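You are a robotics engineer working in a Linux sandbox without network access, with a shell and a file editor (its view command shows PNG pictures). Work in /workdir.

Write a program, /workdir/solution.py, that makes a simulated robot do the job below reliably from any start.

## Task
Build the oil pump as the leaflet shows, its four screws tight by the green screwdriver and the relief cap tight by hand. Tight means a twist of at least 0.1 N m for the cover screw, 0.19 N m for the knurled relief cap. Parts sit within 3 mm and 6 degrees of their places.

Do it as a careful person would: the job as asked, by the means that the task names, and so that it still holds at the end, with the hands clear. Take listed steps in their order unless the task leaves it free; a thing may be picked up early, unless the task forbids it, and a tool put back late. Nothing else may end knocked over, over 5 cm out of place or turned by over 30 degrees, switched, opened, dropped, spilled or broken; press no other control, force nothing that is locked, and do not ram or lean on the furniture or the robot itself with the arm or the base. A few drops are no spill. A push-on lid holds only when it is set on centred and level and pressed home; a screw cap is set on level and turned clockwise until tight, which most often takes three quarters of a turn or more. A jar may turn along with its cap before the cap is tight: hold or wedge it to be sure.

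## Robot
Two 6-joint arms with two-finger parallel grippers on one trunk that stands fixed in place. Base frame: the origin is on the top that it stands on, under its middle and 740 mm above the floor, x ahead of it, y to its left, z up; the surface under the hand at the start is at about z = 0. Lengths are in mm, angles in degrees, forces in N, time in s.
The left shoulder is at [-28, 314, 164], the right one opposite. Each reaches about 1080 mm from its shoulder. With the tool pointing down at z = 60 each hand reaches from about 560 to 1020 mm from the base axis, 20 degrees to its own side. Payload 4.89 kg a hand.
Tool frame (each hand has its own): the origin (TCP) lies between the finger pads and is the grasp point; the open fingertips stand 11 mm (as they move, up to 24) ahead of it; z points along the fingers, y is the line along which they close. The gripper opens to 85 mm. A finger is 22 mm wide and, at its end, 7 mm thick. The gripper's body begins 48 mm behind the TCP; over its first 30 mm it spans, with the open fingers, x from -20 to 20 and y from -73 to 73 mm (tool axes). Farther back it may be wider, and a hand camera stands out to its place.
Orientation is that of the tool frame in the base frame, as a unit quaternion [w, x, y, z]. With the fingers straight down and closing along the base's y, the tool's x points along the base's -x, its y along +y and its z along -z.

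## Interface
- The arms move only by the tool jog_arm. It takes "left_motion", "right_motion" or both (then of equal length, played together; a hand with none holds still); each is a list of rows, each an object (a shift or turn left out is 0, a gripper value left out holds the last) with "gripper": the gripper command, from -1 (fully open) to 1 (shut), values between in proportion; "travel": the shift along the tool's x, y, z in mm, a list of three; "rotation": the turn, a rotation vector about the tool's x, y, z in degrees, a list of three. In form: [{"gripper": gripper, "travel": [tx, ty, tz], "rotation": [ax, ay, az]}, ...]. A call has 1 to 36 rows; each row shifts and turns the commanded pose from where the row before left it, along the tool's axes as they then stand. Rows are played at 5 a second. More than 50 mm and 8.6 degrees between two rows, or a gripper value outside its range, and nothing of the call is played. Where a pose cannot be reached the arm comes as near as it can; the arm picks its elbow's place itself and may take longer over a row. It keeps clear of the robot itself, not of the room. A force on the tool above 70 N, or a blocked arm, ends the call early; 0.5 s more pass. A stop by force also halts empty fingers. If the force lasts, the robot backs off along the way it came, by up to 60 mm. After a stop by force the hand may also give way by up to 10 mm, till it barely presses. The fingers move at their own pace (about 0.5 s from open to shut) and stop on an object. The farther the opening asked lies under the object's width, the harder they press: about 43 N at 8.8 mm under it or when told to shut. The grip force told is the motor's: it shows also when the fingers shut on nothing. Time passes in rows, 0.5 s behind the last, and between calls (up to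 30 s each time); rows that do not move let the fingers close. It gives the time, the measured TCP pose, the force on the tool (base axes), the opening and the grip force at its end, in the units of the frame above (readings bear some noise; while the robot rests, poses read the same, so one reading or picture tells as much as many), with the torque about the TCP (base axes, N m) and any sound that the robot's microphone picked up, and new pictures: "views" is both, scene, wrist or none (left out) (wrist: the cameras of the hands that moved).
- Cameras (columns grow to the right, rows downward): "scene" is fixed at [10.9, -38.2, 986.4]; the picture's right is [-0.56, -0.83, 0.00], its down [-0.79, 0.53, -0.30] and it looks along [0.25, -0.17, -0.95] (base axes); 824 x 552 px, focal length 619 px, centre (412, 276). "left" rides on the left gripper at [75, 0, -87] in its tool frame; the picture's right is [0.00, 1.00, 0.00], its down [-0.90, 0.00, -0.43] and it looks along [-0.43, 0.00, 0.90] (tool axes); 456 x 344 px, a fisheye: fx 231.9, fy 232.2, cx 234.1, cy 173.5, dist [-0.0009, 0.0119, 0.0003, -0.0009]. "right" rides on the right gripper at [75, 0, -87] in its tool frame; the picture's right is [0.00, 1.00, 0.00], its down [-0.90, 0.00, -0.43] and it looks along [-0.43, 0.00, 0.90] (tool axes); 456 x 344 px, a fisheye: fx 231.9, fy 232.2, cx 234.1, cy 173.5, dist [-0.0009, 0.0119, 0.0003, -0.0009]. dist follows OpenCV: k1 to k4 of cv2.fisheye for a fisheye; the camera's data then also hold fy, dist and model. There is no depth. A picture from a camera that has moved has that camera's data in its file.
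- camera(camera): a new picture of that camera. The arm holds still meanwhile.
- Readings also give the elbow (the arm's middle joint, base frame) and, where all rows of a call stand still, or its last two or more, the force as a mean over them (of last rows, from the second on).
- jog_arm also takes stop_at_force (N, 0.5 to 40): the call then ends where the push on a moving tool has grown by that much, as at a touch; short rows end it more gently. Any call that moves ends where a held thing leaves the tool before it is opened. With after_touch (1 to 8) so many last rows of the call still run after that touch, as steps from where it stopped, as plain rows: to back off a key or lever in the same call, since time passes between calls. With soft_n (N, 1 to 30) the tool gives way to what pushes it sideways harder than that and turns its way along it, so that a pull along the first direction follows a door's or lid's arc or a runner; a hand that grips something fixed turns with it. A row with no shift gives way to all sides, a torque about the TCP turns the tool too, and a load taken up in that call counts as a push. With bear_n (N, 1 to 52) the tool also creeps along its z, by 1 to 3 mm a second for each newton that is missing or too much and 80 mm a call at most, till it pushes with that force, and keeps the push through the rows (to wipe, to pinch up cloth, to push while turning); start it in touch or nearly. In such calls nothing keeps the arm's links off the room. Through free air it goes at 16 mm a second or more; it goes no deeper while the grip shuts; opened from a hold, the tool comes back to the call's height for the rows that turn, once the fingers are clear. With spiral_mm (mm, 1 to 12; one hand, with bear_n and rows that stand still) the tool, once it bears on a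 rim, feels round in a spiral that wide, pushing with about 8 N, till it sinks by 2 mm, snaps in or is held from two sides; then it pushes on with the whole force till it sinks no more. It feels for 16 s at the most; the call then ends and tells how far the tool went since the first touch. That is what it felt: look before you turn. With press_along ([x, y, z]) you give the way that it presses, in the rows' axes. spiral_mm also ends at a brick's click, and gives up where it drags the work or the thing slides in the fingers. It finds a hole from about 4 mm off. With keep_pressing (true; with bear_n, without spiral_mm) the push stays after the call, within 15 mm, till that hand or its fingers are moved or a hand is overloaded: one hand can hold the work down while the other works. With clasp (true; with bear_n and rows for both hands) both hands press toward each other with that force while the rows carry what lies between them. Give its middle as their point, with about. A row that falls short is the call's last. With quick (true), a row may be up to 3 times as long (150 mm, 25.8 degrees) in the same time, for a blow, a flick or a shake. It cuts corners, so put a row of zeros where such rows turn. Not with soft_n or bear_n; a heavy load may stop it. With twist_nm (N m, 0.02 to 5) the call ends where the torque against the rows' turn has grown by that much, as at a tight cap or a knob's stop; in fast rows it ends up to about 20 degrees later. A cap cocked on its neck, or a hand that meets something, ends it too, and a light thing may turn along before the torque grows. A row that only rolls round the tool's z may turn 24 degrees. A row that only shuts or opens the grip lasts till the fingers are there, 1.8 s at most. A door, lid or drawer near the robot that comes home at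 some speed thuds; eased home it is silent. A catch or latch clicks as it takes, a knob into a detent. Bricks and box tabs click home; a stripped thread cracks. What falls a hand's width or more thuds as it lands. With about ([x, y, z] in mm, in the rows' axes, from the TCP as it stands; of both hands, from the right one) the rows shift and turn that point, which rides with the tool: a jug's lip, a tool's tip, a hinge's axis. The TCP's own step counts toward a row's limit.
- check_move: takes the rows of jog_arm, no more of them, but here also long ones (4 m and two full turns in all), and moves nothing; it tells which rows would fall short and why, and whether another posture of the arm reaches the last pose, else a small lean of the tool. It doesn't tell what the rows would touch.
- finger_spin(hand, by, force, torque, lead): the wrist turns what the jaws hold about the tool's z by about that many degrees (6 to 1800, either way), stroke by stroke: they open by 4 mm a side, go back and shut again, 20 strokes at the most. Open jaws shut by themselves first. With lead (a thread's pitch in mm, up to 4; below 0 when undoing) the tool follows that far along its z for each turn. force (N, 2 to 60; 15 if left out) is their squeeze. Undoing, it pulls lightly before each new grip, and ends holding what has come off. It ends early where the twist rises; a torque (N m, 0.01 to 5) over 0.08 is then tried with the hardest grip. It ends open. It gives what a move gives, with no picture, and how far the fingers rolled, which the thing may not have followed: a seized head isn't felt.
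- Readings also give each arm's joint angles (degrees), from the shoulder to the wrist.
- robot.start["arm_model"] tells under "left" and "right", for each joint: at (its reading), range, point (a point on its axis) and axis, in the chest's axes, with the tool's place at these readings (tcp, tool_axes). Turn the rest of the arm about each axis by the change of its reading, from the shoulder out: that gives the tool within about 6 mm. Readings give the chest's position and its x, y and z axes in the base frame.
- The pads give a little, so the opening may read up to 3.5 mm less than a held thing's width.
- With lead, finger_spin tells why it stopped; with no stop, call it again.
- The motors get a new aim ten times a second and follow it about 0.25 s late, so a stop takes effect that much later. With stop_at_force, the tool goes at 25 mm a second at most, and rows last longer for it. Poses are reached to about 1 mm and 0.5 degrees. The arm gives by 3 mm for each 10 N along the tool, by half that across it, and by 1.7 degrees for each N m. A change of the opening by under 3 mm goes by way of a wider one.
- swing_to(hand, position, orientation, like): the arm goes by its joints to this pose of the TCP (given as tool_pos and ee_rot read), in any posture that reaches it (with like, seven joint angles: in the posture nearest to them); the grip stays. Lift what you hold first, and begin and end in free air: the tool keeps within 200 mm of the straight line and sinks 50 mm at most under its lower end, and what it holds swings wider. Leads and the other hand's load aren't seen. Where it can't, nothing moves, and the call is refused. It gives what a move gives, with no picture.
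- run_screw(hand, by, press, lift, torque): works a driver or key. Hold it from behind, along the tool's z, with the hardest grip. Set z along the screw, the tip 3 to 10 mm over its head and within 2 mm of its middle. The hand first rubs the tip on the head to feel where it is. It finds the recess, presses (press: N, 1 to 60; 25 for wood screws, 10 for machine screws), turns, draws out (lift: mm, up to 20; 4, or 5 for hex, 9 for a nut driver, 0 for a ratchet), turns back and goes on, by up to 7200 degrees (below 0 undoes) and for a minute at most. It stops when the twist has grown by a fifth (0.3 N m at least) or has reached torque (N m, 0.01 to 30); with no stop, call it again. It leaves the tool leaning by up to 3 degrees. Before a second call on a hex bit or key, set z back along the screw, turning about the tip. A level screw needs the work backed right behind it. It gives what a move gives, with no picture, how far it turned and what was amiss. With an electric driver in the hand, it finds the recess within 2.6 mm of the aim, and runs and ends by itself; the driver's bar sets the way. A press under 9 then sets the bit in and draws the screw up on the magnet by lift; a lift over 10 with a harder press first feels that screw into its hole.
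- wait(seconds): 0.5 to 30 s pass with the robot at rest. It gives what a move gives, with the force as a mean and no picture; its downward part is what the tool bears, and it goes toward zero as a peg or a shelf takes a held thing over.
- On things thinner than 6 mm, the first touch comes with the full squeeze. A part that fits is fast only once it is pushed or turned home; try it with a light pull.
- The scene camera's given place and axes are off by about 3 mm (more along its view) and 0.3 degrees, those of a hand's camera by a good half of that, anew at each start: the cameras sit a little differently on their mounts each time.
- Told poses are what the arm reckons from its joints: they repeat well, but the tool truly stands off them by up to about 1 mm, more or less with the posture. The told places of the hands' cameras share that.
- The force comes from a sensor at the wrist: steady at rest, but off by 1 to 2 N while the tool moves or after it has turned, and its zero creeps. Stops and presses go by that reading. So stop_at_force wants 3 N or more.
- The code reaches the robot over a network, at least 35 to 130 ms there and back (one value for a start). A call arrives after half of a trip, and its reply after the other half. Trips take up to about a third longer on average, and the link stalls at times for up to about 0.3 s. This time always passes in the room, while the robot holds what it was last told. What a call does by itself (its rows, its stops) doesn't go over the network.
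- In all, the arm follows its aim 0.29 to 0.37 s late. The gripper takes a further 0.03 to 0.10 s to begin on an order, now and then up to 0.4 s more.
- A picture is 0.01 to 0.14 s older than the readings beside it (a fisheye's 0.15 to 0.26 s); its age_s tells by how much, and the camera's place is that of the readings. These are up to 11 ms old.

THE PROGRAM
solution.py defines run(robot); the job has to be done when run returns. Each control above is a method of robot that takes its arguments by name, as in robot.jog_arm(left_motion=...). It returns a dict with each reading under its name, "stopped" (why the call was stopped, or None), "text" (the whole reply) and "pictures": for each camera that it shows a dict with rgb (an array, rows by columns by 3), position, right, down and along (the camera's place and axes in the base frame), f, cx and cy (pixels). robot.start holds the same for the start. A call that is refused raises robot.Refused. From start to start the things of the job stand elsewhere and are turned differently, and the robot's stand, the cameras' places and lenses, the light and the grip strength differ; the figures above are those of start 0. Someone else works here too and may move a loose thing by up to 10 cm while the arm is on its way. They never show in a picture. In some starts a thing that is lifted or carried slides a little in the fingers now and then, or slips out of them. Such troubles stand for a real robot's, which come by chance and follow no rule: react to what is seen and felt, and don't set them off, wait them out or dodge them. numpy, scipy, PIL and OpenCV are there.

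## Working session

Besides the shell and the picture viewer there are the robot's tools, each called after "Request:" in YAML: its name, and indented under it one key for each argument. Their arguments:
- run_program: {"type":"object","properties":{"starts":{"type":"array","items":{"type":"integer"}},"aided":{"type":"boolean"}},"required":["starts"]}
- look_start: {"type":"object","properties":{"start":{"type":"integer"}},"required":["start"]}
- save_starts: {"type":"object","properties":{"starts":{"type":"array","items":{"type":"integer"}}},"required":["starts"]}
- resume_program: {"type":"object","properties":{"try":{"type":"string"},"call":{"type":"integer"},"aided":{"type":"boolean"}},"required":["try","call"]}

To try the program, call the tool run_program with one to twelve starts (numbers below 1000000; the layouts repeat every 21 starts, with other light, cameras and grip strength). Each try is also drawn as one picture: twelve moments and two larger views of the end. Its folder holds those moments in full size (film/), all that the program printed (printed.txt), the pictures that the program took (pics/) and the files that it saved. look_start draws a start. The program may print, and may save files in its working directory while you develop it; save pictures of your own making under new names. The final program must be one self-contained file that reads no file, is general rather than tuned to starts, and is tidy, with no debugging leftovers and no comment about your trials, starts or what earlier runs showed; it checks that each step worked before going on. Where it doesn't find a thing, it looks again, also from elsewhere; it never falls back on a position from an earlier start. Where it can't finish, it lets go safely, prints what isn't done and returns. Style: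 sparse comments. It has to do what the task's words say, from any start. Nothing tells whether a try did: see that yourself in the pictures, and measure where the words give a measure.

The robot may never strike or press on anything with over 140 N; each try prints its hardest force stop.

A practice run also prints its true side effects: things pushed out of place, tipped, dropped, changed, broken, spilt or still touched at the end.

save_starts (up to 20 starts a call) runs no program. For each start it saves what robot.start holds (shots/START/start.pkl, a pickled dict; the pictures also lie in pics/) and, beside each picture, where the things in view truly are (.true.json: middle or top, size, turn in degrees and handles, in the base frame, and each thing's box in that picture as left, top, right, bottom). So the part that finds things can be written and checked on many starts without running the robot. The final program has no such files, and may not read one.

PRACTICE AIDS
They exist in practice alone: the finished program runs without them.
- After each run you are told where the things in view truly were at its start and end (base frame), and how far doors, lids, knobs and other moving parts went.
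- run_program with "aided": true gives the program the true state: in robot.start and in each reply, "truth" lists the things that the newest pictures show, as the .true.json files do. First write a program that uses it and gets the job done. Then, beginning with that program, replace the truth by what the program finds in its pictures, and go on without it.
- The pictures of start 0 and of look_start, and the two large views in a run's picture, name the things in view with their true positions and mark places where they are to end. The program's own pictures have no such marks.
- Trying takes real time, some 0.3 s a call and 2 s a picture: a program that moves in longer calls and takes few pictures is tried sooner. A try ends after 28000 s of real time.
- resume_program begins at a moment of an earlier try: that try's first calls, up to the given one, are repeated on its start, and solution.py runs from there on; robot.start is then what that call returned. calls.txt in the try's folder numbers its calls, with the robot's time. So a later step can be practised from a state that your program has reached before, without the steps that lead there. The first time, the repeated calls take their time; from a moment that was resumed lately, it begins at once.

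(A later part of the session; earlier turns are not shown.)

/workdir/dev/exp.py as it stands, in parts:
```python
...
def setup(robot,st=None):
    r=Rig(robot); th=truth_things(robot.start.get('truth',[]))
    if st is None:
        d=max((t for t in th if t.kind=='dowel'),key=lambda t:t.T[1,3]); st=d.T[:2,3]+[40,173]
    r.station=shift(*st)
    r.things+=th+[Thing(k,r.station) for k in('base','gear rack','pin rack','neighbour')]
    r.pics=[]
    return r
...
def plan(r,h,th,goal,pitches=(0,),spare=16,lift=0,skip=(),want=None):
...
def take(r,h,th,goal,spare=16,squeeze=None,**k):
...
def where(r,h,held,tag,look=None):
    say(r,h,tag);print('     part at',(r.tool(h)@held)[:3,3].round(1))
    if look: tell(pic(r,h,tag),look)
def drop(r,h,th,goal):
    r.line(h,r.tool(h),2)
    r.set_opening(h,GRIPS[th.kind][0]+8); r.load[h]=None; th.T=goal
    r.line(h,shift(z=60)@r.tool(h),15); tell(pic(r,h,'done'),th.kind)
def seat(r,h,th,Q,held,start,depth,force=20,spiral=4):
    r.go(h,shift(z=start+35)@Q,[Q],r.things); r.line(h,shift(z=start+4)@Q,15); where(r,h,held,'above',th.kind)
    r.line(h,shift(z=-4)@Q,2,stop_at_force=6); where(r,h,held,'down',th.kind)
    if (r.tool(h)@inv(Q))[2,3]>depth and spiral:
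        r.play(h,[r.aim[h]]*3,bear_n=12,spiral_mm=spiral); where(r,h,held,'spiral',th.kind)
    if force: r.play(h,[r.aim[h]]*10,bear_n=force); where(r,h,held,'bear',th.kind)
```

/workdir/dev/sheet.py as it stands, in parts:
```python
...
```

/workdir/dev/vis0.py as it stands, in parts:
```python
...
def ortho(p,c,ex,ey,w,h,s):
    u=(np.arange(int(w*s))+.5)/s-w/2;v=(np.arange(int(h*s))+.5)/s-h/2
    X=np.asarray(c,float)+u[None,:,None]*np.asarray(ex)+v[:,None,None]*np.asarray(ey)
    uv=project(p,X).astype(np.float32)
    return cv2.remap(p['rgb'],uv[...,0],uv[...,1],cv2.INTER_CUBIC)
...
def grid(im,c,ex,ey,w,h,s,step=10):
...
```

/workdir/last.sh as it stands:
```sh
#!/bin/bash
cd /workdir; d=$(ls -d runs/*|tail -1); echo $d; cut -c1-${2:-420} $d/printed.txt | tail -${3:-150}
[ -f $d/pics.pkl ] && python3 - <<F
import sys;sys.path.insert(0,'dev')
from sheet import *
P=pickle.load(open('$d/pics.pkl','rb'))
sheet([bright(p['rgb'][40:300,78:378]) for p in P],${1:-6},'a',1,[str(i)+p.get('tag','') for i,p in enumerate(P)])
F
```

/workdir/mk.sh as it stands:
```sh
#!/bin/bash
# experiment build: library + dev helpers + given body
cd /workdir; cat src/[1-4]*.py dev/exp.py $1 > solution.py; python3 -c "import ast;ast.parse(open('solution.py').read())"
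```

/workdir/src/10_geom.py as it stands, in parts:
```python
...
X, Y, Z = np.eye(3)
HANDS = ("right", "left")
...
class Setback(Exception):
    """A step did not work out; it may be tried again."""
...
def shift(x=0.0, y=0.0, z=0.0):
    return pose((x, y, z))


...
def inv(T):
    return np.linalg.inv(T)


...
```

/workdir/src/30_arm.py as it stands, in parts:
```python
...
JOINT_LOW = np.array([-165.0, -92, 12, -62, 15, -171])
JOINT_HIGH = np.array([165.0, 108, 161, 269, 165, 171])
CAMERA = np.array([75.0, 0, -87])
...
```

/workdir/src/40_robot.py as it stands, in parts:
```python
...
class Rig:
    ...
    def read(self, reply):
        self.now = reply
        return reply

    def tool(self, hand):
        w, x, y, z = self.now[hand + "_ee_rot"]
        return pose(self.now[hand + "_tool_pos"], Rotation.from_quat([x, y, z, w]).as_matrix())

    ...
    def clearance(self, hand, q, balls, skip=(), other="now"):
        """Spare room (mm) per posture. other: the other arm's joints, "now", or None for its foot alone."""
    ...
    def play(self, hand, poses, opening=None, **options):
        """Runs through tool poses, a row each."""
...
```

```bash
cd /workdir && cat src/45_grasp.py dev/exp.py dev/vis0.py dev/sheet.py; head -c 5000 runs/009_start8/printed.txt
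```

```text
# ---------------------------------------------------------------- grasps

# Width at the grip, lowest height of the fingertips, and highest point worth gripping.
GRIPS = {
    "dowel": (8, 22, 37), "housing": (58, 4, 14), "drive": (12, 46, 62), "idler": (12, 35, 47),
    "cover": (58, 3, 9), "bush": (26, 13.5, 17), "screw": (11, 32, 38), "piston": (14, 12, 18),
    "spring": (13, 14, 22), "cap": (32, 16, 32),
}
PLATES = ("housing", "cover")


def grip_pose(kind, pitch):
    """The tool in the part's frame, leaning by pitch about the closing line."""
    width, lowest, highest = GRIPS[kind]
    s, c = abs(np.sin(np.radians(pitch))), abs(np.cos(np.radians(pitch)))
    anchor = min(lowest + 6 * c + 11 * s, highest)
    G = shift(z=anchor) @ turn(Y, pitch) @ DOWN @ shift(z=6 - fingertip(width))
    return turn(Z, 90) @ G if kind in PLATES else G


def spins(kind):
    return [turn(Z, a) for a in range(0, 360, 180 if kind in PLATES else 15)]


def spare_room(rig, hand, poses, checks):
    """Least clearance of each pose over checks of (offset in the tool, lift, balls, things to skip)."""
    poses = np.array(poses)
    spare = np.full(len(poses), 99.0)
    for back, lift, balls, skip in checks:
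        alive = np.flatnonzero(spare > 0)
        if len(alive):
            q = joints(hand, shift(z=lift) @ poses[alive] @ shift(z=-back))
            spare[alive] = np.minimum(spare[alive], rig.clearance(hand, q, balls, skip, None))
    return spare

import pickle,time,sys
sys.path.insert(0,'/workdir/dev')
NAMES={'dowel pin':'dowel','gear housing':'housing','long-shafted drive gear':'drive','black idler gear':'idler','pump cover':'cover','bronze bush':'bush','relief piston':'piston','relief spring':'spring','cover screw':'screw','knurled relief cap':'cap','green cross screwdriver':'driver'}
def truth_things(tr):
    out=[]
    for t in tr:
        if t['name'] not in NAMES: continue
        th=Thing(NAMES[t['name']],pose())
        if th.kind=='driver': R=turn(Z,t['yaw'])@turn(Y,-90)
        elif th.kind in('housing','cover'): R=turn(Z,t['yaw']+90)
        else: R=turn(Z,t['yaw'])@turn(Y,t['tilt'])
        th.T=pose(t['centre'])@R@shift(z=-th.length/2); th.raw=t; out.append(th)
    return out
def setup(robot,st=None):
    r=Rig(robot); th=truth_things(robot.start.get('truth',[]))
    if st is None:
        d=max((t for t in th if t.kind=='dowel'),key=lambda t:t.T[1,3]); st=d.T[:2,3]+[40,173]
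    r.station=shift(*st)
    r.things+=th+[Thing(k,r.station) for k in('base','gear rack','pin rack','neighbour')]
    r.pics=[]
    return r
def pic(r,h,tag=''):
    o=r.robot.camera(camera=h);p=o['pictures'][h];p['tool']=r.tool(h) if h!='scene' else None;p['gap']=r.gap(h) if h!='scene' else 0;p['truth']=o.get('truth');p['tag']=tag;p['hand']=h
    p['q']={k:r.q(k) for k in HANDS};p['tools']={k:r.tool(k) for k in HANDS};p['gaps']={k:r.gap(k) for k in HANDS}
    r.pics.append(p);pickle.dump(r.pics,open('pics.pkl','wb'));return p
def say(r,h,tag=''):
    o=r.now;print(tag,'|',o['time'],o[h+'_tool_pos'],'F',o[h+'_wrist_force'],'M',o[h+'_ft_torque'],'gap',o[h+'_finger_gap'],o[h+'_gripper_force'],'|',o['stopped'],[l for l in o['text'].split('\n') if not l.startswith(('left','right','chest','time','stops so')) and l!=o['stopped']])
def tell(p,kind):
    print('   truth',[(t['centre'],t['yaw'],t['tilt']) for t in p['truth'] if NAMES.get(t['name'])==kind])
def plan(r,h,th,goal,pitches=(0,),spare=16,lift=0,skip=(),want=None):
    w=GRIPS[th.kind][0];best=None
    for pitch in pitches:
        G=grip_pose(th.kind,pitch)
        P=[th.T@s@G for s in spins(th.kind)];Q=[goal@s@G for s in spins(th.kind)]
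        a=spare_room(r,h,P,[(0,0,gripper_balls(w+spare),()),(0,0,gripper_balls(w),[th]),(60,0,gripper_balls(w+spare),()),(0,60,gripper_balls(w),[th])])
        b=spare_room(r,h,Q,[(0,lift,gripper_balls(w+8),[th,*skip]),(0,60,gripper_balls(w+8),[th])])
        if a.max()>1 and b.max()>0:
            ca=np.minimum(a,6)*10-np.nan_to_num(np.abs(joints(h,P)[:,5]-r.q(h)[5]))/10;i=ca.argmax()
            cb=np.minimum(b,6)*10-np.nan_to_num(np.abs(joints(h,Q)[:,5]-joints(h,P[i])[0,5]))/10
            if want is not None: cb=cb-np.array([abs(wrap(heading(q[:3,1])-want,180)) for q in Q])
            j=cb.argmax()
            print('plan',th.kind,pitch,a[i].round(1),b[j].round(1),round(heading(P[i][:3,0])),round(heading(Q[j][:3,0])))
            return P[i],Q[j],G,spins(th.kind)[i]
    raise Setback('no plan %s %s %s'%(th.kind,a.max(),b.max()))
def take(r,h,th,goal,spare=16,squeeze=None,**k):
    P,Q,G,s=plan(r,h,th,goal,spare=spare,**k);w=GRIPS[th.kind][0]
    r.set_opening(h,w+spare)
    r.go(h,P@shift(z=-60),[P],[th]); pic(r,h,'pre')
    r.line(h,P,15); say(r,h,'at')
    r.set_opening(h,0 if squeeze is None else w-squeeze); say(r,h,'shut'); held=inv(r.tool(h))@th.T@s; held[1,3]=0
    r.line(h,shift(z=60)@P,15); say(r,h,'up'); r.load[h]=(th,held); tell(pic(r,h,'held'),th.kind)
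    Q=Q.copy();Q[:3,3]+=goal[:3,3]-(Q@held)[:3,3]
    return Q,held
def where(r,h,held,tag,look=None):
    say(r,h,tag);print('     part at',(r.tool(h)@held)[:3,3].round(1))
    if look: tell(pic(r,h,tag),look)
def drop(r,h,th,goal):
    r.line(h,r.tool(h),2)
    r.set_opening(h,GRIPS[th.kind][0]+8); r.load[h]=None; th.T=goal
    r.line(h,shift(z=60)@r.tool(h),15); tell(pic(r,h,'done'),th.kind)
def seat(r,h,th,Q,held,start,depth,force=20,spiral=4):
    r.go(h,shift(z=start+35)@Q,[Q],r.things); r.line(h,shift(z=start+4)@Q,15); where(r,h,held,'above',th.kind)
    r.line(h,shift(z=-4)@Q,2,stop_at_force=6); where(r,h,held,'down',th.kind)
    if (r.tool(h)@inv(Q))[2,3]>depth and spiral:
        r.play(h,[r.aim[h]]*3,bear_n=12,spiral_mm=spiral); where(r,h,held,'spiral',th.kind)
    if force: r.play(h,[r.aim[h]]*10,bear_n=force); where(r,h,held,'bear',th.kind)
import numpy as np, cv2, pickle
def project(p,X):
    X=np.asarray(X,float)-p['position']
    x=X@p['right'];y=X@p['down'];z=X@p['along']
    if p.get('model')=='fisheye':
        r=np.hypot(x,y)+1e-9;th=np.arctan2(r,z);k=p['dist'];t2=th*th
        td=th*(1+t2*(k[0]+t2*(k[1]+t2*(k[2]+t2*k[3]))))
        return np.stack([p['cx']+p['f']*td*x/r,p['cy']+p['fy']*td*y/r],-1)
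    return np.stack([p['cx']+p['f']*x/z,p['cy']+p['f']*y/z],-1)
def ortho(p,c,ex,ey,w,h,s):
    u=(np.arange(int(w*s))+.5)/s-w/2;v=(np.arange(int(h*s))+.5)/s-h/2
    X=np.asarray(c,float)+u[None,:,None]*np.asarray(ex)+v[:,None,None]*np.asarray(ey)
    uv=project(p,X).astype(np.float32)
    return cv2.remap(p['rgb'],uv[...,0],uv[...,1],cv2.INTER_CUBIC)
def rays(p,uv):
    uv=np.asarray(uv,float)
    x=(uv[...,0]-p['cx'])/p['f'];y=(uv[...,1]-p['cy'])/p.get('fy',p['f'])
    if p.get('model')=='fisheye':
        td=np.hypot(x,y)+1e-12;th=td.copy();k=p['dist']
        for _ in range(6):
            t2=th*th;th=td/(1+t2*(k[0]+t2*(k[1]+t2*(k[2]+t2*k[3]))))
        s=np.sin(th)/td;x=x*s;y=y*s;z=np.cos(th)
    else:
        n=np.sqrt(x*x+y*y+1);x=x/n;y=y/n;z=1/n
    return x[...,None]*p['right']+y[...,None]*p['down']+z[...,None]*p['along']
def onplane(p,uv,z):
    d=rays(p,uv);return p['position']+d*((z-p['position'][2])/d[...,2])[...,None]
def tri(obs):
    A=np.zeros((3,3));b=np.zeros(3)
    for p,uv in obs:
        d=rays(p,uv);M=np.eye(3)-np.outer(d,d);A+=M;b+=M@p['position']
    X=np.linalg.solve(A,b)
    return X,[np.round(project(p,X)-uv,1) for p,uv in obs]
def grid(im,c,ex,ey,w,h,s,step=10):
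    im=np.ascontiguousarray(im)
    cu=np.dot(c,ex);cv_=np.dot(c,ey)
    for a in np.arange(np.ceil((cu-w/2)/step)*step,cu+w/2,step):
        x=int(round((a-cu+w/2)*s-.5));im[::4,min(x,im.shape[1]-1)]=(0,255,255);cv2.putText(im,str(int(a)),(x+1,im.shape[0]-4),0,0.35,(255,255,0),1)
    for a in np.arange(np.ceil((cv_-h/2)/step)*step,cv_+h/2,step):
        y=int(round((a-cv_+h/2)*s-.5));im[min(y,im.shape[0]-1),::4]=(0,255,255);cv2.putText(im,str(int(a)),(1,y-1),0,0.35,(255,255,0),1)
    return im
import sys,pickle,numpy as np,cv2
from PIL import Image
def bright(im,g=0.75): return (255*(im/255.)**g).astype(np.uint8)
def sheet(ims,cols,name,s=1.0,labels=None):
    ims=[cv2.resize(np.ascontiguousarray(i),None,fx=s,fy=s,interpolation=cv2.INTER_CUBIC if s>1 else cv2.INTER_AREA) for i in ims]
    h=max(i.shape[0] for i in ims);w=max(i.shape[1] for i in ims)
    rows=(len(ims)+cols-1)//cols
    g=np.zeros((rows*h,cols*w,3),np.uint8)
    for k,i in enumerate(ims):
        if i.ndim==2:i=np.dstack([i]*3)
        i=i.copy();cv2.putText(i,str(labels[k] if labels else k),(3,14),0,0.5,(255,255,0),1)
        g[k//cols*h:k//cols*h+i.shape[0],k%cols*w:k%cols*w+i.shape[1]]=i
    Image.fromarray(g).save('/workdir/v/'+name+'.png')
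(5, 180) [-39.8 -10.  110.1 100.1  90.2 180. ] right hand would fall short: row 36 (row 36: joint 6 at its  (row 36: joint 6 at its end (1 is at the shoulder); short by 1.0 mm and 4.0 degrees; no clear posture reaches the last pose from here; it does with th
(5, -180) [ -39.8  -10.   110.1  100.1   90.2 -180. ] right hand would fall short: row 36 (row 36: joint 6 at its  (row 36: joint 6 at its end (1 is at the shoulder); short by 1.0 mm and 4.0 degrees; no clear posture reaches the last pose from here; it does with th
(4, 178) [-3.980e+01 -1.000e+01  1.101e+02  1.001e+02  1.731e+02  1.000e-01] right hand would fall short: row 34, 36 (row 34: joint 5 at  (row 34: joint 5 at its end (1 is at the shoulder); short by 10.0 mm and 3.0 degrees; no clear posture reaches the last pose from here; it does with t
(4, 2)  every row is in reach h
(3, -70) [-3.980e+01 -1.000e+01  1.101e+02 -7.000e+01  9.020e+01  1.000e-01] right hand would fall short: row 36 (row 36: joint 4 at its  (row 36: joint 4 at its end (1 is at the shoulder); short by 15.0 mm and 3.0 degrees; another posture of the arm reaches the last pose)
(3, 280) [-3.980e+01 -1.000e+01  1.101e+02  2.750e+02  9.020e+01  1.000e-01] right hand would fall short: row 35, 36 (row 35: joint 4 at  (row 35: joint 4 at its end (1 is at the shoulder); short by 9.0 mm and 2.0 degrees; another posture of the arm reaches the last pose)
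elbow [-4.000e+01 -2.850e+01  1.596e+02  1.311e+02  9.000e+01 -1.000e-01] right hand would fall short: row 25, 26, 27, 28, 29, 30, 31, (row 25: the arm would meet the robot's body; short by 4.0 mm and 0.0 degrees; no clear posture reaches the last pose from here; it does with the tool
elbow2 [-4.000e+01 -1.460e+01  1.596e+02  1.964e+02  9.000e+01 -1.000e-01] right hand would fall short: row 25, 26, 27, 28, 29, 30, 31, (row 25: the arm would meet the robot's body; short by 4.0 mm and 2.0 degrees; no clear posture reaches the last pose from here; it does with the tool
elbow3 [-4.000e+01 -3.900e+01  1.567e+02  1.178e+02  9.000e+01 -1.000e-01] right hand would fall short: row 20, 21, 22, 23, 24, 25, 26, (row 20: the arm would meet the robot's body; short by 4.0 mm and 0.0 degrees; no clear posture reaches the last pose from here; it does with the tool
 | 12.9 [270.0, -459.9, 118.8] F [-0.7, -0.8, 0.0] M [0.14, -0.11, 0.03] gap 85.0 0.0 | None ['head pan, tilt: [-42.3, 59.6]']
[-49.9 -48.  150.9 102.7  89.7 -80. ] [[-49.60060247 -47.8721812  150.99275245 103.12057125  90.
  -79.60060247]]
 | 14.0 [270.1, -460.0, 106.0] F [-0.1, -1.0, -0.1] M [0.2, -0.01, 0.03] gap 85.0 0.1 | None ['head pan, tilt: [-42.3, 59.6]']
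[-49.2 -46.7 152.6 105.8  90.2 -79.3] [[-49.60060247 -47.02148903 152.654291   105.63280197  90.
  -79.60060247]]
 | 15.1 [270.1, -460.3, 94.1] F [0.3, -0.5, 0.0] M [0.1, 0.05, 0.04] gap 85.0 0.1 | None ['head pan, tilt: [-42.3, 59.6]']
[-49.3 -45.6 154.2 108.5  90.2 -79.3] [[-49.60060247 -45.96318319 154.30031206 108.33712887  90.
  -79.60060247]]
 | 16.2 [270.1, -460.2, 82.0] F [-0.2, -0.7, 0.2] M [0.12, -0.02, 0.03] gap 85.0 0.1 | None ['head pan, tilt: [-42.3, 59.6]']
[-49.3 -44.3 155.8 111.5  90.2 -79.3] [[-49.60060247 -44.6606987  155.92937001 111.2686713   90.
  -79.60060247]]
 | 17.3 [270.3, -460.2, 70.3] F [-0.3, -1.1, -0.3] M [0.19, -0.05, 0.02] gap 85.0 0.0 | None ['head pan, tilt: [-42.3, 59.6]']
[-50.  -43.2 157.5 114.1  89.7 -80.1] [[-49.60060247 -43.06892562 157.53948079 114.47055517  90.
  -79.60060247]]
 | 18.4 [270.1, -460.0, 63.1] F [-0.5, -0.7, 0.0] M [0.13, -0.06, 0.05] gap 85.0 0.0 | None ['head pan, tilt: [-42.3, 59.6]']
[-50.  -42.1 158.5 116.3  89.7 -80. ] [[-49.60060247 -41.13195777 159.12793648 117.99597871  90.
  -79.60060247]]
straight  every row is in reach h
pan [ 82.5 -10.   80.8  70.8  90.    0.1] right hand would fall short: row 21, 22, 23, 24, 25, 26, 27, (row 21: the arm would meet the robot's body; short by 21.0 mm and 3.0 degrees; another posture of the arm reaches the last pose)
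```

```bash
cd /workdir && ls start0/pics pics | head -30; ls runs; ls runs/008*; sed -n '/^def run/,$p' solution.py; python3 - <<'E'
import json
for s in (10,):
    t=json.load(open([f for f in __import__('glob').glob(f'shots/{s}/**/*scene*.true.json',recursive=True)][0]))
    for x in (t if isinstance(t,list) else t.get('things',t)): print(x)
E
```

```text
pics:

start0/pics:
000_left.json
000_left.png
000_right.json
000_right.png
000_scene.json
000_scene.png
002_start1
003_start0
004_start0
005_start0
006_start2
007_start10
008_start10
009_start8
calls.txt
film
film.png
pics
pics.pkl
printed.txt
solution.py
def run(robot):
    import re
    r=setup(robot); h='right'
    def chk(q1,tag):
        q0=r.q(h); T=links(h,np.linspace(q0,q1,37))[0]; rows=[]
        for A,B in zip(T,T[1:]):
            s=inv(A)@B; rows.append({'travel':s[:3,3].tolist(),'rotation':rotvec(s).tolist()})
        t=robot.check_move(right_motion=rows)['text']; m=re.search(r'row (\d+)',t)
        print(tag,np.linspace(q0,q1,37)[int(m[1])].round(1) if m else '',t[:60],t[t.find('('):][:150])
    def goq(q): r.follow(h,[r.q(h),np.array(q,float)])
    r.park('left')
    goq([-40,-10,110,100,90,0])
    for j,v in((5,180),(5,-180),(4,178),(4,2),(3,-70),(3,280)):
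        q=r.q(h);q[j]=v;chk(q,(j,v))
    goq([-40,-25,145,120,90,0])
    chk([-40,-30,166,136,90,0],'elbow')
    chk([-40,-10,166,230,90,0],'elbow2')
    chk([-40,-50,166,116,90,0],'elbow3')
    T=r.aim[h].copy();T[:3,:3]=(turn(Z,30)@DOWN)[:3,:3];T[:3,3]=[270,-460,130]
    r.go(h,T)
    for i in range(6):
        T[2,3]-=12; r.line(h,T,12); say(r,h); print(r.q(h),joints(h,T))
    T[2,3]=130; r.line(h,T)
    goq([-40,-10,110,100,90,0])
    chk([-40,40,0,40,90,0],'straight')
    chk([170,-10,60,50,90,0],'pan')
{'name': 'dowel pin', 'centre': [260.0, -360.0, 25.0], 'size': [8.0, 8.0, 41.0], 'yaw': -90.0, 'tilt': 0, 'foot_top_z': [4.0, 45.0], 'box': [516, 239, 524, 251]}
{'name': 'dowel pin', 'centre': [260.0, -398.0, 25.0], 'size': [8.0, 8.0, 41.0], 'yaw': -90.0, 'tilt': 0, 'foot_top_z': [4.0, 45.0], 'box': [534, 229, 543, 241]}
{'name': 'gear housing', 'centre': [370.0, -274.0, 9.0], 'size': [108.0, 58.0, 18.0], 'yaw': 90.0, 'tilt': 0, 'foot_top_z': [0.0, 18.0], 'box': [409, 192, 478, 247]}
{'name': 'long-shafted drive gear', 'centre': [418.0, 24.0, 34.0], 'size': [38.0, 37.0, 67.0], 'yaw': 105.0, 'tilt': 0, 'foot_top_z': [0.0, 67.0], 'box': [263, 257, 287, 282]}
{'name': 'black idler gear', 'centre': [87.0, -66.0, 26.0], 'size': [38.0, 37.0, 51.0], 'yaw': -148.0, 'tilt': 0, 'foot_top_z': [0.0, 51.0], 'box': [403, 408, 427, 434]}
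{'name': 'pump cover', 'centre': [410.0, -121.0, 6.0], 'size': [108.0, 58.0, 12.0], 'yaw': -57.0, 'tilt': 0, 'foot_top_z': [0.0, 12.0], 'box': [325, 207, 385, 273]}
{'name': 'bronze bush', 'centre': [312.0, 95.0, 10.0], 'size': [26.0, 26.0, 20.0], 'yaw': -82.0, 'tilt': 0, 'foot_top_z': [0.0, 20.0], 'box': [253, 336, 271, 353]}
{'name': 'bronze bush', 'centre': [221.0, 88.0, 10.0], 'size': [26.0, 26.0, 20.0], 'yaw': 29.0, 'tilt': 0, 'foot_top_z': [0.0, 20.0], 'box': [280, 384, 298, 401]}
{'name': 'relief piston', 'centre': [397.0, -403.0, 11.0], 'size': [14.0, 14.0, 22.0], 'yaw': 113.0, 'tilt': 0, 'foot_top_z': [0.0, 22.0], 'box': [494, 170, 503, 182]}
{'name': 'relief spring', 'centre': [194.0, -269.0, 13.0], 'size': [13.0, 13.0, 26.0], 'yaw': 164.0, 'tilt': 0, 'foot_top_z': [0.0, 26.0], 'box': [488, 299, 497, 310]}
{'name': 'cover screw', 'centre': [320.0, -360.0, 24.0], 'size': [11.0, 11.0, 40.0], 'yaw': -90.0, 'tilt': 0, 'foot_top_z': [4.0, 44.0], 'box': [499, 210, 506, 220]}
{'name': 'cover screw', 'centre': [439.0, -317.0, 20.0], 'size': [11.0, 11.0, 40.0], 'yaw': 53.0, 'tilt': 0, 'foot_top_z': [0.0, 40.0], 'box': [443, 167, 449, 182]}
{'name': 'cover screw', 'centre': [324.0, -530.0, 20.0], 'size': [11.0, 11.0, 40.0], 'yaw': 120.0, 'tilt': 0, 'foot_top_z': [0.0, 40.0], 'box': [577, 168, 588, 182]}
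{'name': 'cover screw', 'centre': [235.0, -540.0, 20.0], 'size': [11.0, 11.0, 40.0], 'yaw': -64.0, 'tilt': 0, 'foot_top_z': [0.0, 40.0], 'box': [610, 206, 621, 219]}
{'name': 'knurled relief cap', 'centre': [449.0, -227.0, 19.0], 'size': [32.0, 32.0, 38.0], 'yaw': 170.0, 'tilt': 0, 'foot_top_z': [0.0, 38.0], 'box': [389, 180, 408, 205]}
{'name': 'oil pump leaflet', 'centre': [625.0, -203.0, 133.0], 'size': [420.0, 193.0, 265.0], 'yaw': -90.0, 'tilt': 0, 'foot_top_z': [0.0, 265.0], 'box': [230, 0, 467, 216]}
```

View /workdir/start0/pics/000_scene.png

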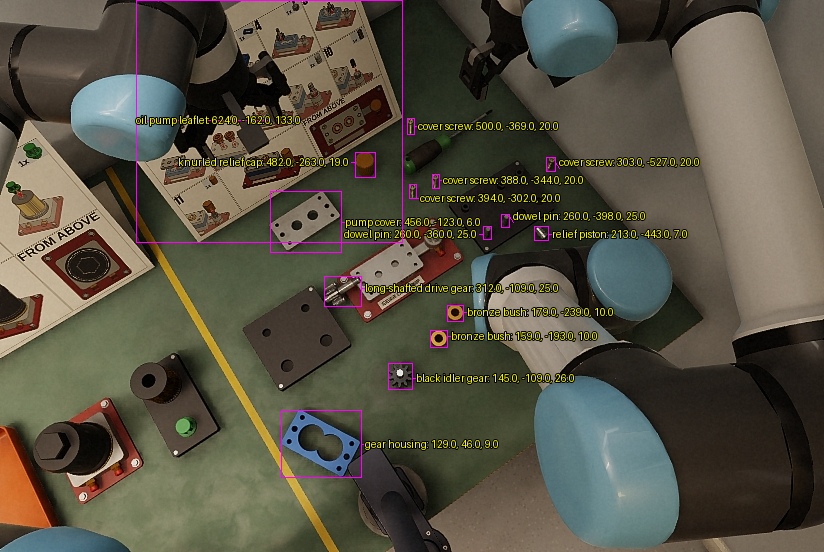

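View /workdir/start0/pics/000_right.png

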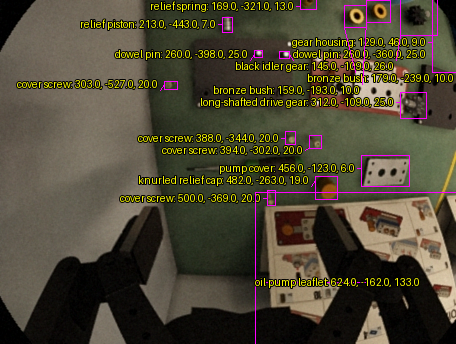

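```bash
cd /workdir && sed -i 's/JOINT_HIGH = np.array(\[165.0, 108, 161, 269, 165, 171\])/JOINT_HIGH = np.array([165.0, 108, 155.5, 269, 165, 171])/' src/30_arm.py && mkdir -p exps && cat > exps/e1.py <<'E'
def run(robot):
    r=setup(robot); S=r.station
    of=lambda k:[t for t in r.things if t.kind==k]
    h='left'
    for th,y,off in zip(of('dowel'),(45,-45),((0,0),(1.5,1))):
        goal=S@shift(off[0],y+off[1],17)
        Q,held=take(r,h,th,goal,lift=10)
        seat(r,h,th,Q,held,10,6,force=25)
        drop(r,h,th,S@shift(0,y,17))
E
./mk.sh exps/e1.py
```

```text
(no output)
```

Request:
run_program:
  starts: [10]
  aided: true

```text
start 10: the program crashed; ended at 30 s after 20 calls; force stops 0; side effects: none; picture: runs/010_start10/film.png
truly, at the start (base frame, mm): dowel pin middle [260.0, -360.0, 25.0], turned -90.0 degrees; dowel pin middle [260.0, -398.0, 25.0], turned -90.0 degrees; gear housing middle [370.0, -274.0, 9.0], turned 90.0 degrees; long-shafted drive gear middle [418.0, 24.0, 34.0], turned 105.0 degrees; black idler gear middle [87.0, -66.0, 26.0], turned -148.0 degrees; pump cover middle [410.0, -121.0, 6.0], turned -57.0 degrees; bronze bush middle [312.0, 95.0, 10.0], turned -82.0 degrees; bronze bush middle [221.0, 88.0, 10.0], turned 29.0 degrees; relief piston middle [397.0, -403.0, 11.0], turned 113.0 degrees; relief spring middle [194.0, -269.0, 13.0], turned 164.0 degrees; cover screw middle [320.0, -360.0, 24.0], turned -90.0 degrees; cover screw middle [439.0, -317.0, 20.0], turned 53.0 degrees; cover screw middle [324.0, -530.0, 20.0], turned 120.0 degrees; cover screw middle [235.0, -540.0, 20.0], turned -64.0 degrees; knurled relief cap middle [449.0, -227.0, 19.0], turned 170.0 degrees; oil pump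 leaflet middle [625.0, -203.0, 133.0], turned -90.0 degrees
truly, at the end (base frame, mm): dowel pin middle [300.0, -142.0, 37.0], turned -75.0 degrees; dowel pin middle [260.0, -398.0, 25.0], turned -90.0 degrees; gear housing middle [370.0, -274.0, 9.0], turned 90.0 degrees; long-shafted drive gear middle [418.0, 24.0, 34.0], turned 105.0 degrees; black idler gear middle [87.0, -66.0, 26.0], turned -148.0 degrees; pump cover middle [410.0, -121.0, 6.0], turned -57.0 degrees; bronze bush middle [312.0, 95.0, 10.0], turned -82.0 degrees; bronze bush middle [221.0, 88.0, 10.0], turned 29.0 degrees; relief piston middle [397.0, -403.0, 11.0], turned 113.0 degrees; relief spring middle [194.0, -269.0, 13.0], turned 164.0 degrees; cover screw middle [320.0, -360.0, 24.0], turned -90.0 degrees; cover screw middle [439.0, -317.0, 20.0], turned 53.0 degrees; cover screw middle [324.0, -530.0, 20.0], turned 120.0 degrees; cover screw middle [235.0, -540.0, 20.0], turned -64.0 degrees; knurled relief cap middle [449.0, -227.0, 19.0], turned 170.0 degrees; green cross screwdriver middle [487.0, -379.0, 15.0], turned -88.0 degrees
plan dowel 0 5.4 21.0 150 165
at | 12.1 [260.0, -360.0, 50.8] F [0.3, 0.2, -0.4] M [-0.03, 0.06, 0.03] gap 24.3 0.0 | None []
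shut | 13.5 [260.0, -360.0, 51.1] F [0.1, 0.1, -0.3] M [-0.02, 0.05, 0.03] gap 8.0 34.9 | None []
up | 15.3 [259.7, -360.0, 111.1] F [0.2, 0.2, -1.0] M [-0.03, 0.07, -0.01] gap 8.0 35.0 | None []
   truth [([260.0, -360.0, 84.0], -90.0, 0), ([260.0, -398.0, 25.0], -90.0, 0)]
above | 19.1 [299.7, -142.1, 77.5] F [-0.4, 0.0, -0.1] M [-0.01, -0.04, 0.01] gap 8.0 34.8 | None []
     part at [ 299.5 -142.1   30.9]
   truth [([300.0, -142.0, 51.0], -75.0, 0), ([260.0, -398.0, 25.0], -90.0, 0)]
down | 21.9 [300.0, -142.3, 63.3] F [0.3, -0.5, 0.4] M [0.07, -0.01, 0.0] gap 8.0 34.7 | stopped in row 9 (left hand): the force on the tool changed by as much as was asked; the commanded pose now lies on the row's line, as far along as the tool got []
     part at [ 299.8 -142.3   16.7]
   truth [([300.0, -142.0, 37.0], -75.0, 0), ([260.0, -398.0, 25.0], -90.0, 0)]
bear | 24.8 [301.0, -142.9, 58.7] F [-0.6, 4.3, 22.2] M [0.16, 0.06, 0.0] gap 8.0 34.9 | None []
     part at [ 301.1 -142.9   12.1]
   truth [([301.0, -143.0, 36.0], -75.0, 2), ([260.0, -398.0, 25.0], -90.0, 0)]
   truth [([300.0, -142.0, 37.0], -75.0, 0), ([260.0, -398.0, 25.0], -90.0, 0)]
Traceback (most recent call last):
  File "solution.py", line 612, in run
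    Q,held=take(r,h,th,goal,lift=10)
           ~~~~^^^^^^^^^^^^^^^^^^^^^
  File "solution.py", line 585, in take
    P,Q,G,s=plan(r,h,th,goal,spare=spare,**k);w=GRIPS[th.kind][0]
            ~~~~^^^^^^^^^^^^^^^^^^^^^^^^^^^^^
  File "solution.py", line 583, in plan
    raise Setback('no plan %s %s %s'%(th.kind,a.max(),b.max()))
<run_path>.Setback: no plan dowel -6.685695861139521 21.042022811331872
```

```bash
cd /workdir && python3 - <<'E'
s=open('dev/exp.py').read()
s=s.replace("""    if (r.tool(h)@inv(Q))[2,3]>depth and spiral:
        r.play(h,[r.aim[h]]*3,bear_n=12,spiral_mm=spiral); where(r,h,held,'spiral',th.kind)
    if force: r.play(h,[r.aim[h]]*10,bear_n=force); where(r,h,held,'bear',th.kind)""","""    dn=(-Z@r.tool(h)[:3,:3]).tolist()
    if r.tool(h)[2,3]-Q[2,3]>depth and spiral:
        r.play(h,[r.aim[h]]*3,bear_n=12,spiral_mm=spiral,press_along=dn); where(r,h,held,'spiral',th.kind)
    if force: r.play(h,[r.aim[h]]*10,bear_n=force,press_along=dn); where(r,h,held,'bear',th.kind)""")
s+='''
def anytake(r,th,goal,hands=HANDS,pitches=(0,12,-12,24,-24,36,-36),**k):
    for p in pitches:
        for h in hands:
            try: plan(r,h,th,goal,pitches=(p,),**{a:b for a,b in k.items() if a!='squeeze'})
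            except Setback: continue
            print('--',th.kind,h,p); return (h,)+take(r,h,th,goal,pitches=(p,),**k)
    raise Setback('none')
'''
open('dev/exp.py','w').write(s)
E
cat > exps/e1.py <<'E'
def run(robot):
    r=setup(robot); S=r.station
    of=lambda k:[t for t in r.things if t.kind==k]
    for th,y,off in zip(of('dowel'),(45,-45),((1,0),(2,-1.5))):
        goal=S@shift(off[0],y+off[1],17)
        h,Q,held=anytake(r,th,goal,lift=10)
        seat(r,h,th,Q,held,10,6,force=0)
        drop(r,h,th,S@shift(0,y,17))
    th=of('housing')[0]; goal=S@shift(0,0,27)
    h,Q,held=anytake(r,th,goal,lift=2,skip=of('dowel')+of('base'),spare=20)
    seat(r,h,th,Q,held,31,6,force=15); drop(r,h,th,goal)
    th=of('drive')[0]; goal=S@shift(0,16,15)
    h,Q,held=anytake(r,th,goal,lift=2)
    seat(r,h,th,Q,held,30,4,force=10); drop(r,h,th,goal)
    th=of('idler')[0]; goal=S@shift(0,-16,15)
    h,Q,held=anytake(r,th,goal,lift=2)
    seat(r,h,th,Q,held,30,4,force=0,spiral=0)
E
./mk.sh exps/e1.py
```

```text
(no output)
```

Request:
run_program:
  starts: [10]
  aided: true

```text
start 10: the program crashed; ended at 39 s after 28 calls; force stops 0; side effects: pump dowel is still touched; picture: runs/011_start10/film.png
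truly, at the start (base frame, mm): dowel pin middle [260.0, -360.0, 25.0], turned -90.0 degrees; dowel pin middle [260.0, -398.0, 25.0], turned -90.0 degrees; gear housing middle [370.0, -274.0, 9.0], turned 90.0 degrees; long-shafted drive gear middle [418.0, 24.0, 34.0], turned 105.0 degrees; black idler gear middle [87.0, -66.0, 26.0], turned -148.0 degrees; pump cover middle [410.0, -121.0, 6.0], turned -57.0 degrees; bronze bush middle [312.0, 95.0, 10.0], turned -82.0 degrees; bronze bush middle [221.0, 88.0, 10.0], turned 29.0 degrees; relief piston middle [397.0, -403.0, 11.0], turned 113.0 degrees; relief spring middle [194.0, -269.0, 13.0], turned 164.0 degrees; cover screw middle [320.0, -360.0, 24.0], turned -90.0 degrees; cover screw middle [439.0, -317.0, 20.0], turned 53.0 degrees; cover screw middle [324.0, -530.0, 20.0], turned 120.0 degrees; cover screw middle [235.0, -540.0, 20.0], turned -64.0 degrees; knurled relief cap middle [449.0, -227.0, 19.0], turned 170.0 degrees; oil pump leaflet middle [625.0, -203.0, 133.0], turned -90.0 degrees
truly, at the end (base frame, mm): dowel pin middle [300.0, -143.0, 37.0], turned -75.0 degrees; dowel pin middle [260.0, -398.0, 85.0], turned -91.0 degrees; gear housing middle [370.0, -274.0, 9.0], turned 90.0 degrees; long-shafted drive gear middle [418.0, 24.0, 34.0], turned 105.0 degrees; black idler gear middle [87.0, -66.0, 26.0], turned -148.0 degrees; pump cover middle [410.0, -121.0, 6.0], turned -57.0 degrees; bronze bush middle [312.0, 95.0, 10.0], turned -82.0 degrees; bronze bush middle [221.0, 88.0, 10.0], turned 29.0 degrees; relief piston middle [397.0, -403.0, 11.0], turned 113.0 degrees; relief spring middle [194.0, -269.0, 13.0], turned 164.0 degrees; cover screw middle [320.0, -360.0, 24.0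], turned -90.0 degrees; cover screw middle [439.0, -317.0, 20.0], turned 53.0 degrees; cover screw middle [324.0, -530.0, 20.0], turned 120.0 degrees; cover screw middle [235.0, -540.0, 20.0], turned -64.0 degrees; knurled relief cap middle [449.0, -227.0, 19.0], turned 170.0 degrees; green cross screwdriver middle [487.0, -379.0, 15.0], turned -88.0 degrees
0.3] M [-0.04, 0.05, 0.03] gap 24.3 0.0 | None []
shut | 14.0 [260.4, -360.0, 51.7] F [0.0, 0.3, -0.5] M [-0.05, 0.04, 0.01] gap 8.0 35.0 | None []
up | 15.6 [260.6, -360.5, 111.7] F [-0.1, 0.4, -1.1] M [-0.06, 0.0, -0.02] gap 8.0 35.0 | None []
   truth [([260.0, -360.0, 84.0], -90.0, 0), ([260.0, -398.0, 25.0], -90.0, 0)]
above | 19.3 [301.3, -142.4, 78.7] F [-0.2, 0.5, -0.1] M [-0.08, -0.01, 0.02] gap 8.0 35.6 | None []
     part at [ 301.  -142.3   31.5]
   truth [([301.0, -142.0, 52.0], -75.0, 0), ([260.0, -398.0, 25.0], -90.0, 0)]
down | 21.1 [300.8, -142.6, 75.0] F [-0.9, 0.0, 0.2] M [0.04, 0.04, 0.0] gap 8.0 34.7 | stopped in row 5 (left hand): the force on the tool changed by as much as was asked; the commanded pose now lies on the row's line, as far along as the tool got []
     part at [ 300.5 -142.5   27.8]
   truth [([301.0, -143.0, 48.0], -75.0, 0), ([260.0, -398.0, 25.0], -90.0, 0)]
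spiral | 24.8 [300.6, -142.5, 63.5] F [-0.3, -0.2, 0.3] M [0.03, 0.02, 0.01] gap 8.0 34.8 | stopped in row 3 (left hand): it sank and bears again, or is held from two sides; the commanded pose is now the measured one ['the left tool went since the first touch: [-0.3, 0.1, -11.1]']
     part at [ 299.9 -142.5   16.3]
   truth [([300.0, -143.0, 37.0], -75.0, 1), ([260.0, -398.0, 25.0], -90.0, 0)]
   truth [([300.0, -143.0, 37.0], -75.0, 0), ([260.0, -398.0, 25.0], -90.0, 0)]
plan dowel 12 8.0 15.5 165 0
-- dowel right 12
plan dowel 12 8.0 15.5 165 0
at | 35.9 [263.2, -398.9, 53.1] F [0.1, 0.0, -0.4] M [-0.01, 0.04, 0.01] gap 24.3 0.0 | None []
shut | 37.3 [263.4, -398.9, 53.1] F [-0.3, 0.0, -0.4] M [-0.02, 0.0, 0.0] gap 8.0 34.8 | None []
up | 39.0 [263.1, -398.7, 113.4] F [0.4, 0.1, -1.1] M [-0.02, 0.12, 0.0] gap 8.0 34.5 | None []
   truth [([300.0, -143.0, 37.0], -75.0, 0), ([260.0, -398.0, 85.0], -91.0, 0)]
Traceback (most recent call last):
  File "solution.py", line 621, in run
    seat(r,h,th,Q,held,10,6,force=0)
    ~~~~^^^^^^^^^^^^^^^^^^^^^^^^^^^^
  File "solution.py", line 601, in seat
    r.go(h,shift(z=start+35)@Q,[Q],r.things); r.line(h,shift(z=start+4)@Q,15); where(r,h,held,'above',th.kind)
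    ~~~~^^^^^^^^^^^^^^^^^^^^^^^^^^^^^^^^^^^^
  File "solution.py", line 480, in go
    raise Setback("out of reach")
<run_path>.Setback: out of reach
```

```bash
cd /workdir && python3 - <<'E'
s=open('src/45_grasp.py').read()
s=s.replace("""            spare[alive] = np.minimum(spare[alive], rig.clearance(hand, q, balls, skip, None))
""","""            travel = np.nan_to_num(np.minimum(q - JOINT_LOW, JOINT_HIGH - q) * [1, 1, 3, 1, 1, 0.5]).min(1) - 2
            spare[alive] = np.min([spare[alive], travel, rig.clearance(hand, q, balls, skip, None)], 0)
""")
open('src/45_grasp.py','w').write(s)
E
./mk.sh exps/e1.py
```

```text
(no output)
```

Request:
run_program:
  starts: [10]
  aided: true

```text
start 10: the program crashed; ended at 76 s after 41 calls; force stops 0; side effects: none; picture: runs/012_start10/film.png
truly, at the start (base frame, mm): dowel pin middle [260.0, -360.0, 25.0], turned -90.0 degrees; dowel pin middle [260.0, -398.0, 25.0], turned -90.0 degrees; gear housing middle [370.0, -274.0, 9.0], turned 90.0 degrees; long-shafted drive gear middle [418.0, 24.0, 34.0], turned 105.0 degrees; black idler gear middle [87.0, -66.0, 26.0], turned -148.0 degrees; pump cover middle [410.0, -121.0, 6.0], turned -57.0 degrees; bronze bush middle [312.0, 95.0, 10.0], turned -82.0 degrees; bronze bush middle [221.0, 88.0, 10.0], turned 29.0 degrees; relief piston middle [397.0, -403.0, 11.0], turned 113.0 degrees; relief spring middle [194.0, -269.0, 13.0], turned 164.0 degrees; cover screw middle [320.0, -360.0, 24.0], turned -90.0 degrees; cover screw middle [439.0, -317.0, 20.0], turned 53.0 degrees; cover screw middle [324.0, -530.0, 20.0], turned 120.0 degrees; cover screw middle [235.0, -540.0, 20.0], turned -64.0 degrees; knurled relief cap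 middle [449.0, -227.0, 19.0], turned 170.0 degrees; oil pump leaflet middle [625.0, -203.0, 133.0], turned -90.0 degrees
truly, at the end (base frame, mm): dowel pin middle [300.0, -142.0, 37.0], turned -77.0 degrees; dowel pin middle [300.0, -233.0, 37.0], turned -45.0 degrees; gear housing middle [370.0, -274.0, 9.0], turned 90.0 degrees; long-shafted drive gear middle [418.0, 24.0, 34.0], turned 105.0 degrees; black idler gear middle [87.0, -66.0, 26.0], turned -148.0 degrees; pump cover middle [410.0, -121.0, 6.0], turned -57.0 degrees; bronze bush middle [312.0, 95.0, 10.0], turned -82.0 degrees; bronze bush middle [221.0, 88.0, 10.0], turned 29.0 degrees; relief piston middle [397.0, -403.0, 11.0], turned 113.0 degrees; relief spring middle [194.0, -269.0, 13.0], turned 164.0 degrees; cover screw middle [320.0, -360.0, 24.0], turned -90.0 degrees; cover screw middle [439.0, -317.0, 20.0], turned 53.0 degrees; cover screw middle [324.0, -530.0, 20.0], turned 120.0 degrees; cover screw middle [235.0, -540.0, 20.0], turned -64.0 degrees; knurled relief cap middle [449.0, -227.0, 19.0], turned 170.0 degrees; green cross screwdriver middle [487.0, -379.0, 15.0], turned -88.0 degrees
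 ]
   truth [([300.0, -142.0, 47.0], -75.0, 0), ([260.0, -398.0, 25.0], -90.0, 0)]
spiral | 39.7 [298.5, -141.1, 62.7] F [3.9, -5.5, 9.1] M [-0.19, -0.06, -0.05] gap 8.0 34.8 | None ['the left tool went since the first touch: [-2.5, 1.5, -0.9]']
     part at [ 299.2 -141.8   15.6]
   truth [([299.0, -142.0, 37.0], -77.0, 4), ([260.0, -398.0, 25.0], -90.0, 0)]
   truth [([300.0, -142.0, 37.0], -77.0, 0), ([260.0, -398.0, 25.0], -90.0, 0)]
plan dowel 12 2.7 16.2 180 -135
-- dowel right 12
plan dowel 12 2.7 16.2 180 -135
at | 51.4 [262.8, -398.0, 52.9] F [0.1, -0.2, -0.4] M [0.03, 0.05, 0.01] gap 24.3 0.0 | None []
shut | 52.8 [262.8, -398.0, 53.0] F [0.0, 0.0, -0.4] M [-0.03, 0.07, 0.02] gap 8.0 34.5 | None []
up | 54.4 [263.3, -398.0, 112.9] F [0.4, -0.3, -1.3] M [0.05, 0.11, -0.02] gap 8.0 34.7 | None []
   truth [([300.0, -142.0, 37.0], -77.0, 0), ([260.0, -398.0, 85.0], -90.0, 1)]
above | 63.8 [304.0, -231.8, 79.3] F [-0.4, -0.2, -0.6] M [0.05, 0.0, 0.05] gap 8.0 35.2 | None []
     part at [ 301.8 -233.8   30.8]
   truth [([300.0, -142.0, 37.0], -77.0, 0), ([302.0, -233.0, 51.0], -45.0, 0)]
down | 65.4 [304.3, -231.8, 76.6] F [0.2, -0.2, 1.3] M [0.04, -0.04, -0.03] gap 8.0 35.1 | stopped in row 4 (right hand): the force on the tool changed by as much as was asked; the commanded pose now lies on the row's line, as far along as the tool got []
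     part at [ 302.2 -233.7   28.1]
   truth [([300.0, -142.0, 37.0], -77.0, 0), ([302.0, -233.0, 49.0], -45.0, 0)]
spiral | 71.3 [302.3, -230.5, 64.5] F [-0.1, 0.1, 0.9] M [0.03, 0.02, -0.01] gap 8.0 34.9 | stopped in row 3 (right hand): it sank and bears again, or is held from two sides; the commanded pose is now the measured one ['the right tool went since the first touch: [-1.9, 1.3, -12.1]']
     part at [ 300.5 -232.7   16. ]
   truth [([300.0, -142.0, 37.0], -77.0, 0), ([300.0, -232.0, 37.0], -45.0, 1)]
   truth [([300.0, -142.0, 37.0], -77.0, 0), ([300.0, -233.0, 37.0], -45.0, 0)]
Traceback (most recent call last):
  File "solution.py", line 625, in run
    h,Q,held=anytake(r,th,goal,lift=2,skip=of('dowel')+of('base'),spare=20)
             ~~~~~~~^^^^^^^^^^^^^^^^^^^^^^^^^^^^^^^^^^^^^^^^^^^^^^^^^^^^^^^
  File "solution.py", line 615, in anytake
    raise Setback('none')
<run_path>.Setback: none
```

```bash
cd /workdir && ./last.sh 6 330
```

```text
runs/012_start10
plan dowel 0 5.4 21.0 150 165
-- dowel left 0
plan dowel 0 5.4 21.0 150 165
at | 12.2 [260.7, -360.4, 51.6] F [-0.1, 0.4, -0.2] M [-0.04, 0.01, 0.03] gap 24.3 0.0 | None []
shut | 13.6 [260.6, -360.3, 51.6] F [0.7, 0.2, -0.7] M [-0.02, 0.14, 0.01] gap 8.0 35.3 | None []
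up | 15.2 [259.6, -360.2, 111.0] F [-0.2, 0.4, -1.1] M [-0.06, -0.02, -0.01] gap 8.0 35.0 | None []
   truth [([259.0, -360.0, 84.0], -90.0, 0), ([260.0, -398.0, 25.0], -90.0, 0)]
above | 19.0 [301.7, -141.9, 77.5] F [0.0, 0.1, 0.0] M [0.0, 0.01, 0.0] gap 8.0 34.7 | None []
     part at [ 300.7 -141.8   30.4]
   truth [([301.0, -142.0, 50.0], -75.0, 0), ([260.0, -398.0, 25.0], -90.0, 0)]
down | 20.8 [301.1, -142.6, 74.1] F [-2.0, 0.7, -0.7] M [0.0, 0.11, 0.01] gap 8.0 34.7 | stopped in row 5 (left hand): the force on the tool changed by as much as was asked; the commanded pose now lies on the row's line, as far along as the tool got []
     part at [ 300.1 -142.4   27. ]
   truth [([300.0, -142.0, 47.0], -75.0, 0), ([260.0, -398.0, 25.0], -90.0, 0)]
spiral | 39.7 [298.5, -141.1, 62.7] F [3.9, -5.5, 9.1] M [-0.19, -0.06, -0.05] gap 8.0 34.8 | None ['the left tool went since the first touch: [-2.5, 1.5, -0.9]']
     part at [ 299.2 -141.8   15.6]
   truth [([299.0, -142.0, 37.0], -77.0, 4), ([260.0, -398.0, 25.0], -90.0, 0)]
   truth [([300.0, -142.0, 37.0], -77.0, 0), ([260.0, -398.0, 25.0], -90.0, 0)]
plan dowel 12 2.7 16.2 180 -135
-- dowel right 12
plan dowel 12 2.7 16.2 180 -135
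at | 51.4 [262.8, -398.0, 52.9] F [0.1, -0.2, -0.4] M [0.03, 0.05, 0.01] gap 24.3 0.0 | None []
shut | 52.8 [262.8, -398.0, 53.0] F [0.0, 0.0, -0.4] M [-0.03, 0.07, 0.02] gap 8.0 34.5 | None []
up | 54.4 [263.3, -398.0, 112.9] F [0.4, -0.3, -1.3] M [0.05, 0.11, -0.02] gap 8.0 34.7 | None []
   truth [([300.0, -142.0, 37.0], -77.0, 0), ([260.0, -398.0, 85.0], -90.0, 1)]
above | 63.8 [304.0, -231.8, 79.3] F [-0.4, -0.2, -0.6] M [0.05, 0.0, 0.05] gap 8.0 35.2 | None []
     part at [ 301.8 -233.8   30.8]
   truth [([300.0, -142.0, 37.0], -77.0, 0), ([302.0, -233.0, 51.0], -45.0, 0)]
down | 65.4 [304.3, -231.8, 76.6] F [0.2, -0.2, 1.3] M [0.04, -0.04, -0.03] gap 8.0 35.1 | stopped in row 4 (right hand): the force on the tool changed by as much as was asked; the commanded pose now lies on the row's line, as far along as the tool got []
     part at [ 302.2 -233.7   28.1]
   truth [([300.0, -142.0, 37.0], -77.0, 0), ([302.0, -233.0, 49.0], -45.0, 0)]
spiral | 71.3 [302.3, -230.5, 64.5] F [-0.1, 0.1, 0.9] M [0.03, 0.02, -0.01] gap 8.0 34.9 | stopped in row 3 (right hand): it sank and bears again, or is held from two sides; the commanded pose is now the measured one ['the right tool went since the first touch: [-1.9, 1.3, -12.1]']
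     part at [ 300.5 -232.7   16. ]
   truth [([300.0, -142.0, 37.0], -77.0, 0), ([300.0, -232.0, 37.0], -45.0, 1)]
   truth [([300.0, -142.0, 37.0], -77.0, 0), ([300.0, -233.0, 37.0], -45.0, 0)]
Traceback (most recent call last):
  File "solution.py", line 625, in run
    h,Q,held=anytake(r,th,goal,lift=2,skip=of('dowel')+of('base'),spare=20)
             ~~~~~~~^^^^^^^^^^^^^^^^^^^^^^^^^^^^^^^^^^^^^^^^^^^^^^^^^^^^^^^
  File "solution.py", line 615, in anytake
    raise Setback('none')
<run_path>.Setback: none
```

```bash
cd /workdir && python3 - <<'E'
import sys;sys.path.insert(0,'dev')
from sheet import *
from vis0 import *
P=pickle.load(open('runs/007_start10/pics.pkl','rb'))
print(len(P),[ (p.get('tag'),np.round(p['position'])) for p in P])
ims=[]
for p in P[:4]:
    c=np.array([300,-220,6.]);ex=np.array([1.,0,0]);ey=np.array([0,-1.,0])
    ims.append(grid(bright(ortho(p,c,ex,ey,240,260,2.5)),c,ex,ey,240,260,2.5,20))
sheet(ims,2,'a')
E
```

```text
20 [('', array([ 218., -186.,  199.])), ('', array([ 300., -268.,  199.])), ('', array([ 382., -187.,  199.])), ('', array([ 302., -105.,  198.])), ('', array([ 209., -380.,  190.])), ('', array([ 292., -462.,  190.])), ('', array([ 373., -380.,  190.])), ('', array([ 290., -298.,  191.])), ('', array([ 261., -435.,  201.])), ('', array([ 260., -434.,  211.])), ('', array([ 301., -217.,  183.])), ('', array([ 301., -217.,  159.])), ('', array([ 302., -217.,  138.])), ('', array([ 301., -217.,  185.])), ('', array([ 260., -474.,  197.])), ('', array([ 260., -473.,  211.])), ('', array([ 302., -307.,  185.])), ('', array([ 302., -307.,  162.])), ('', array([ 302., -306.,  138.])), ('', array([ 302., -307.,  185.]))]
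```

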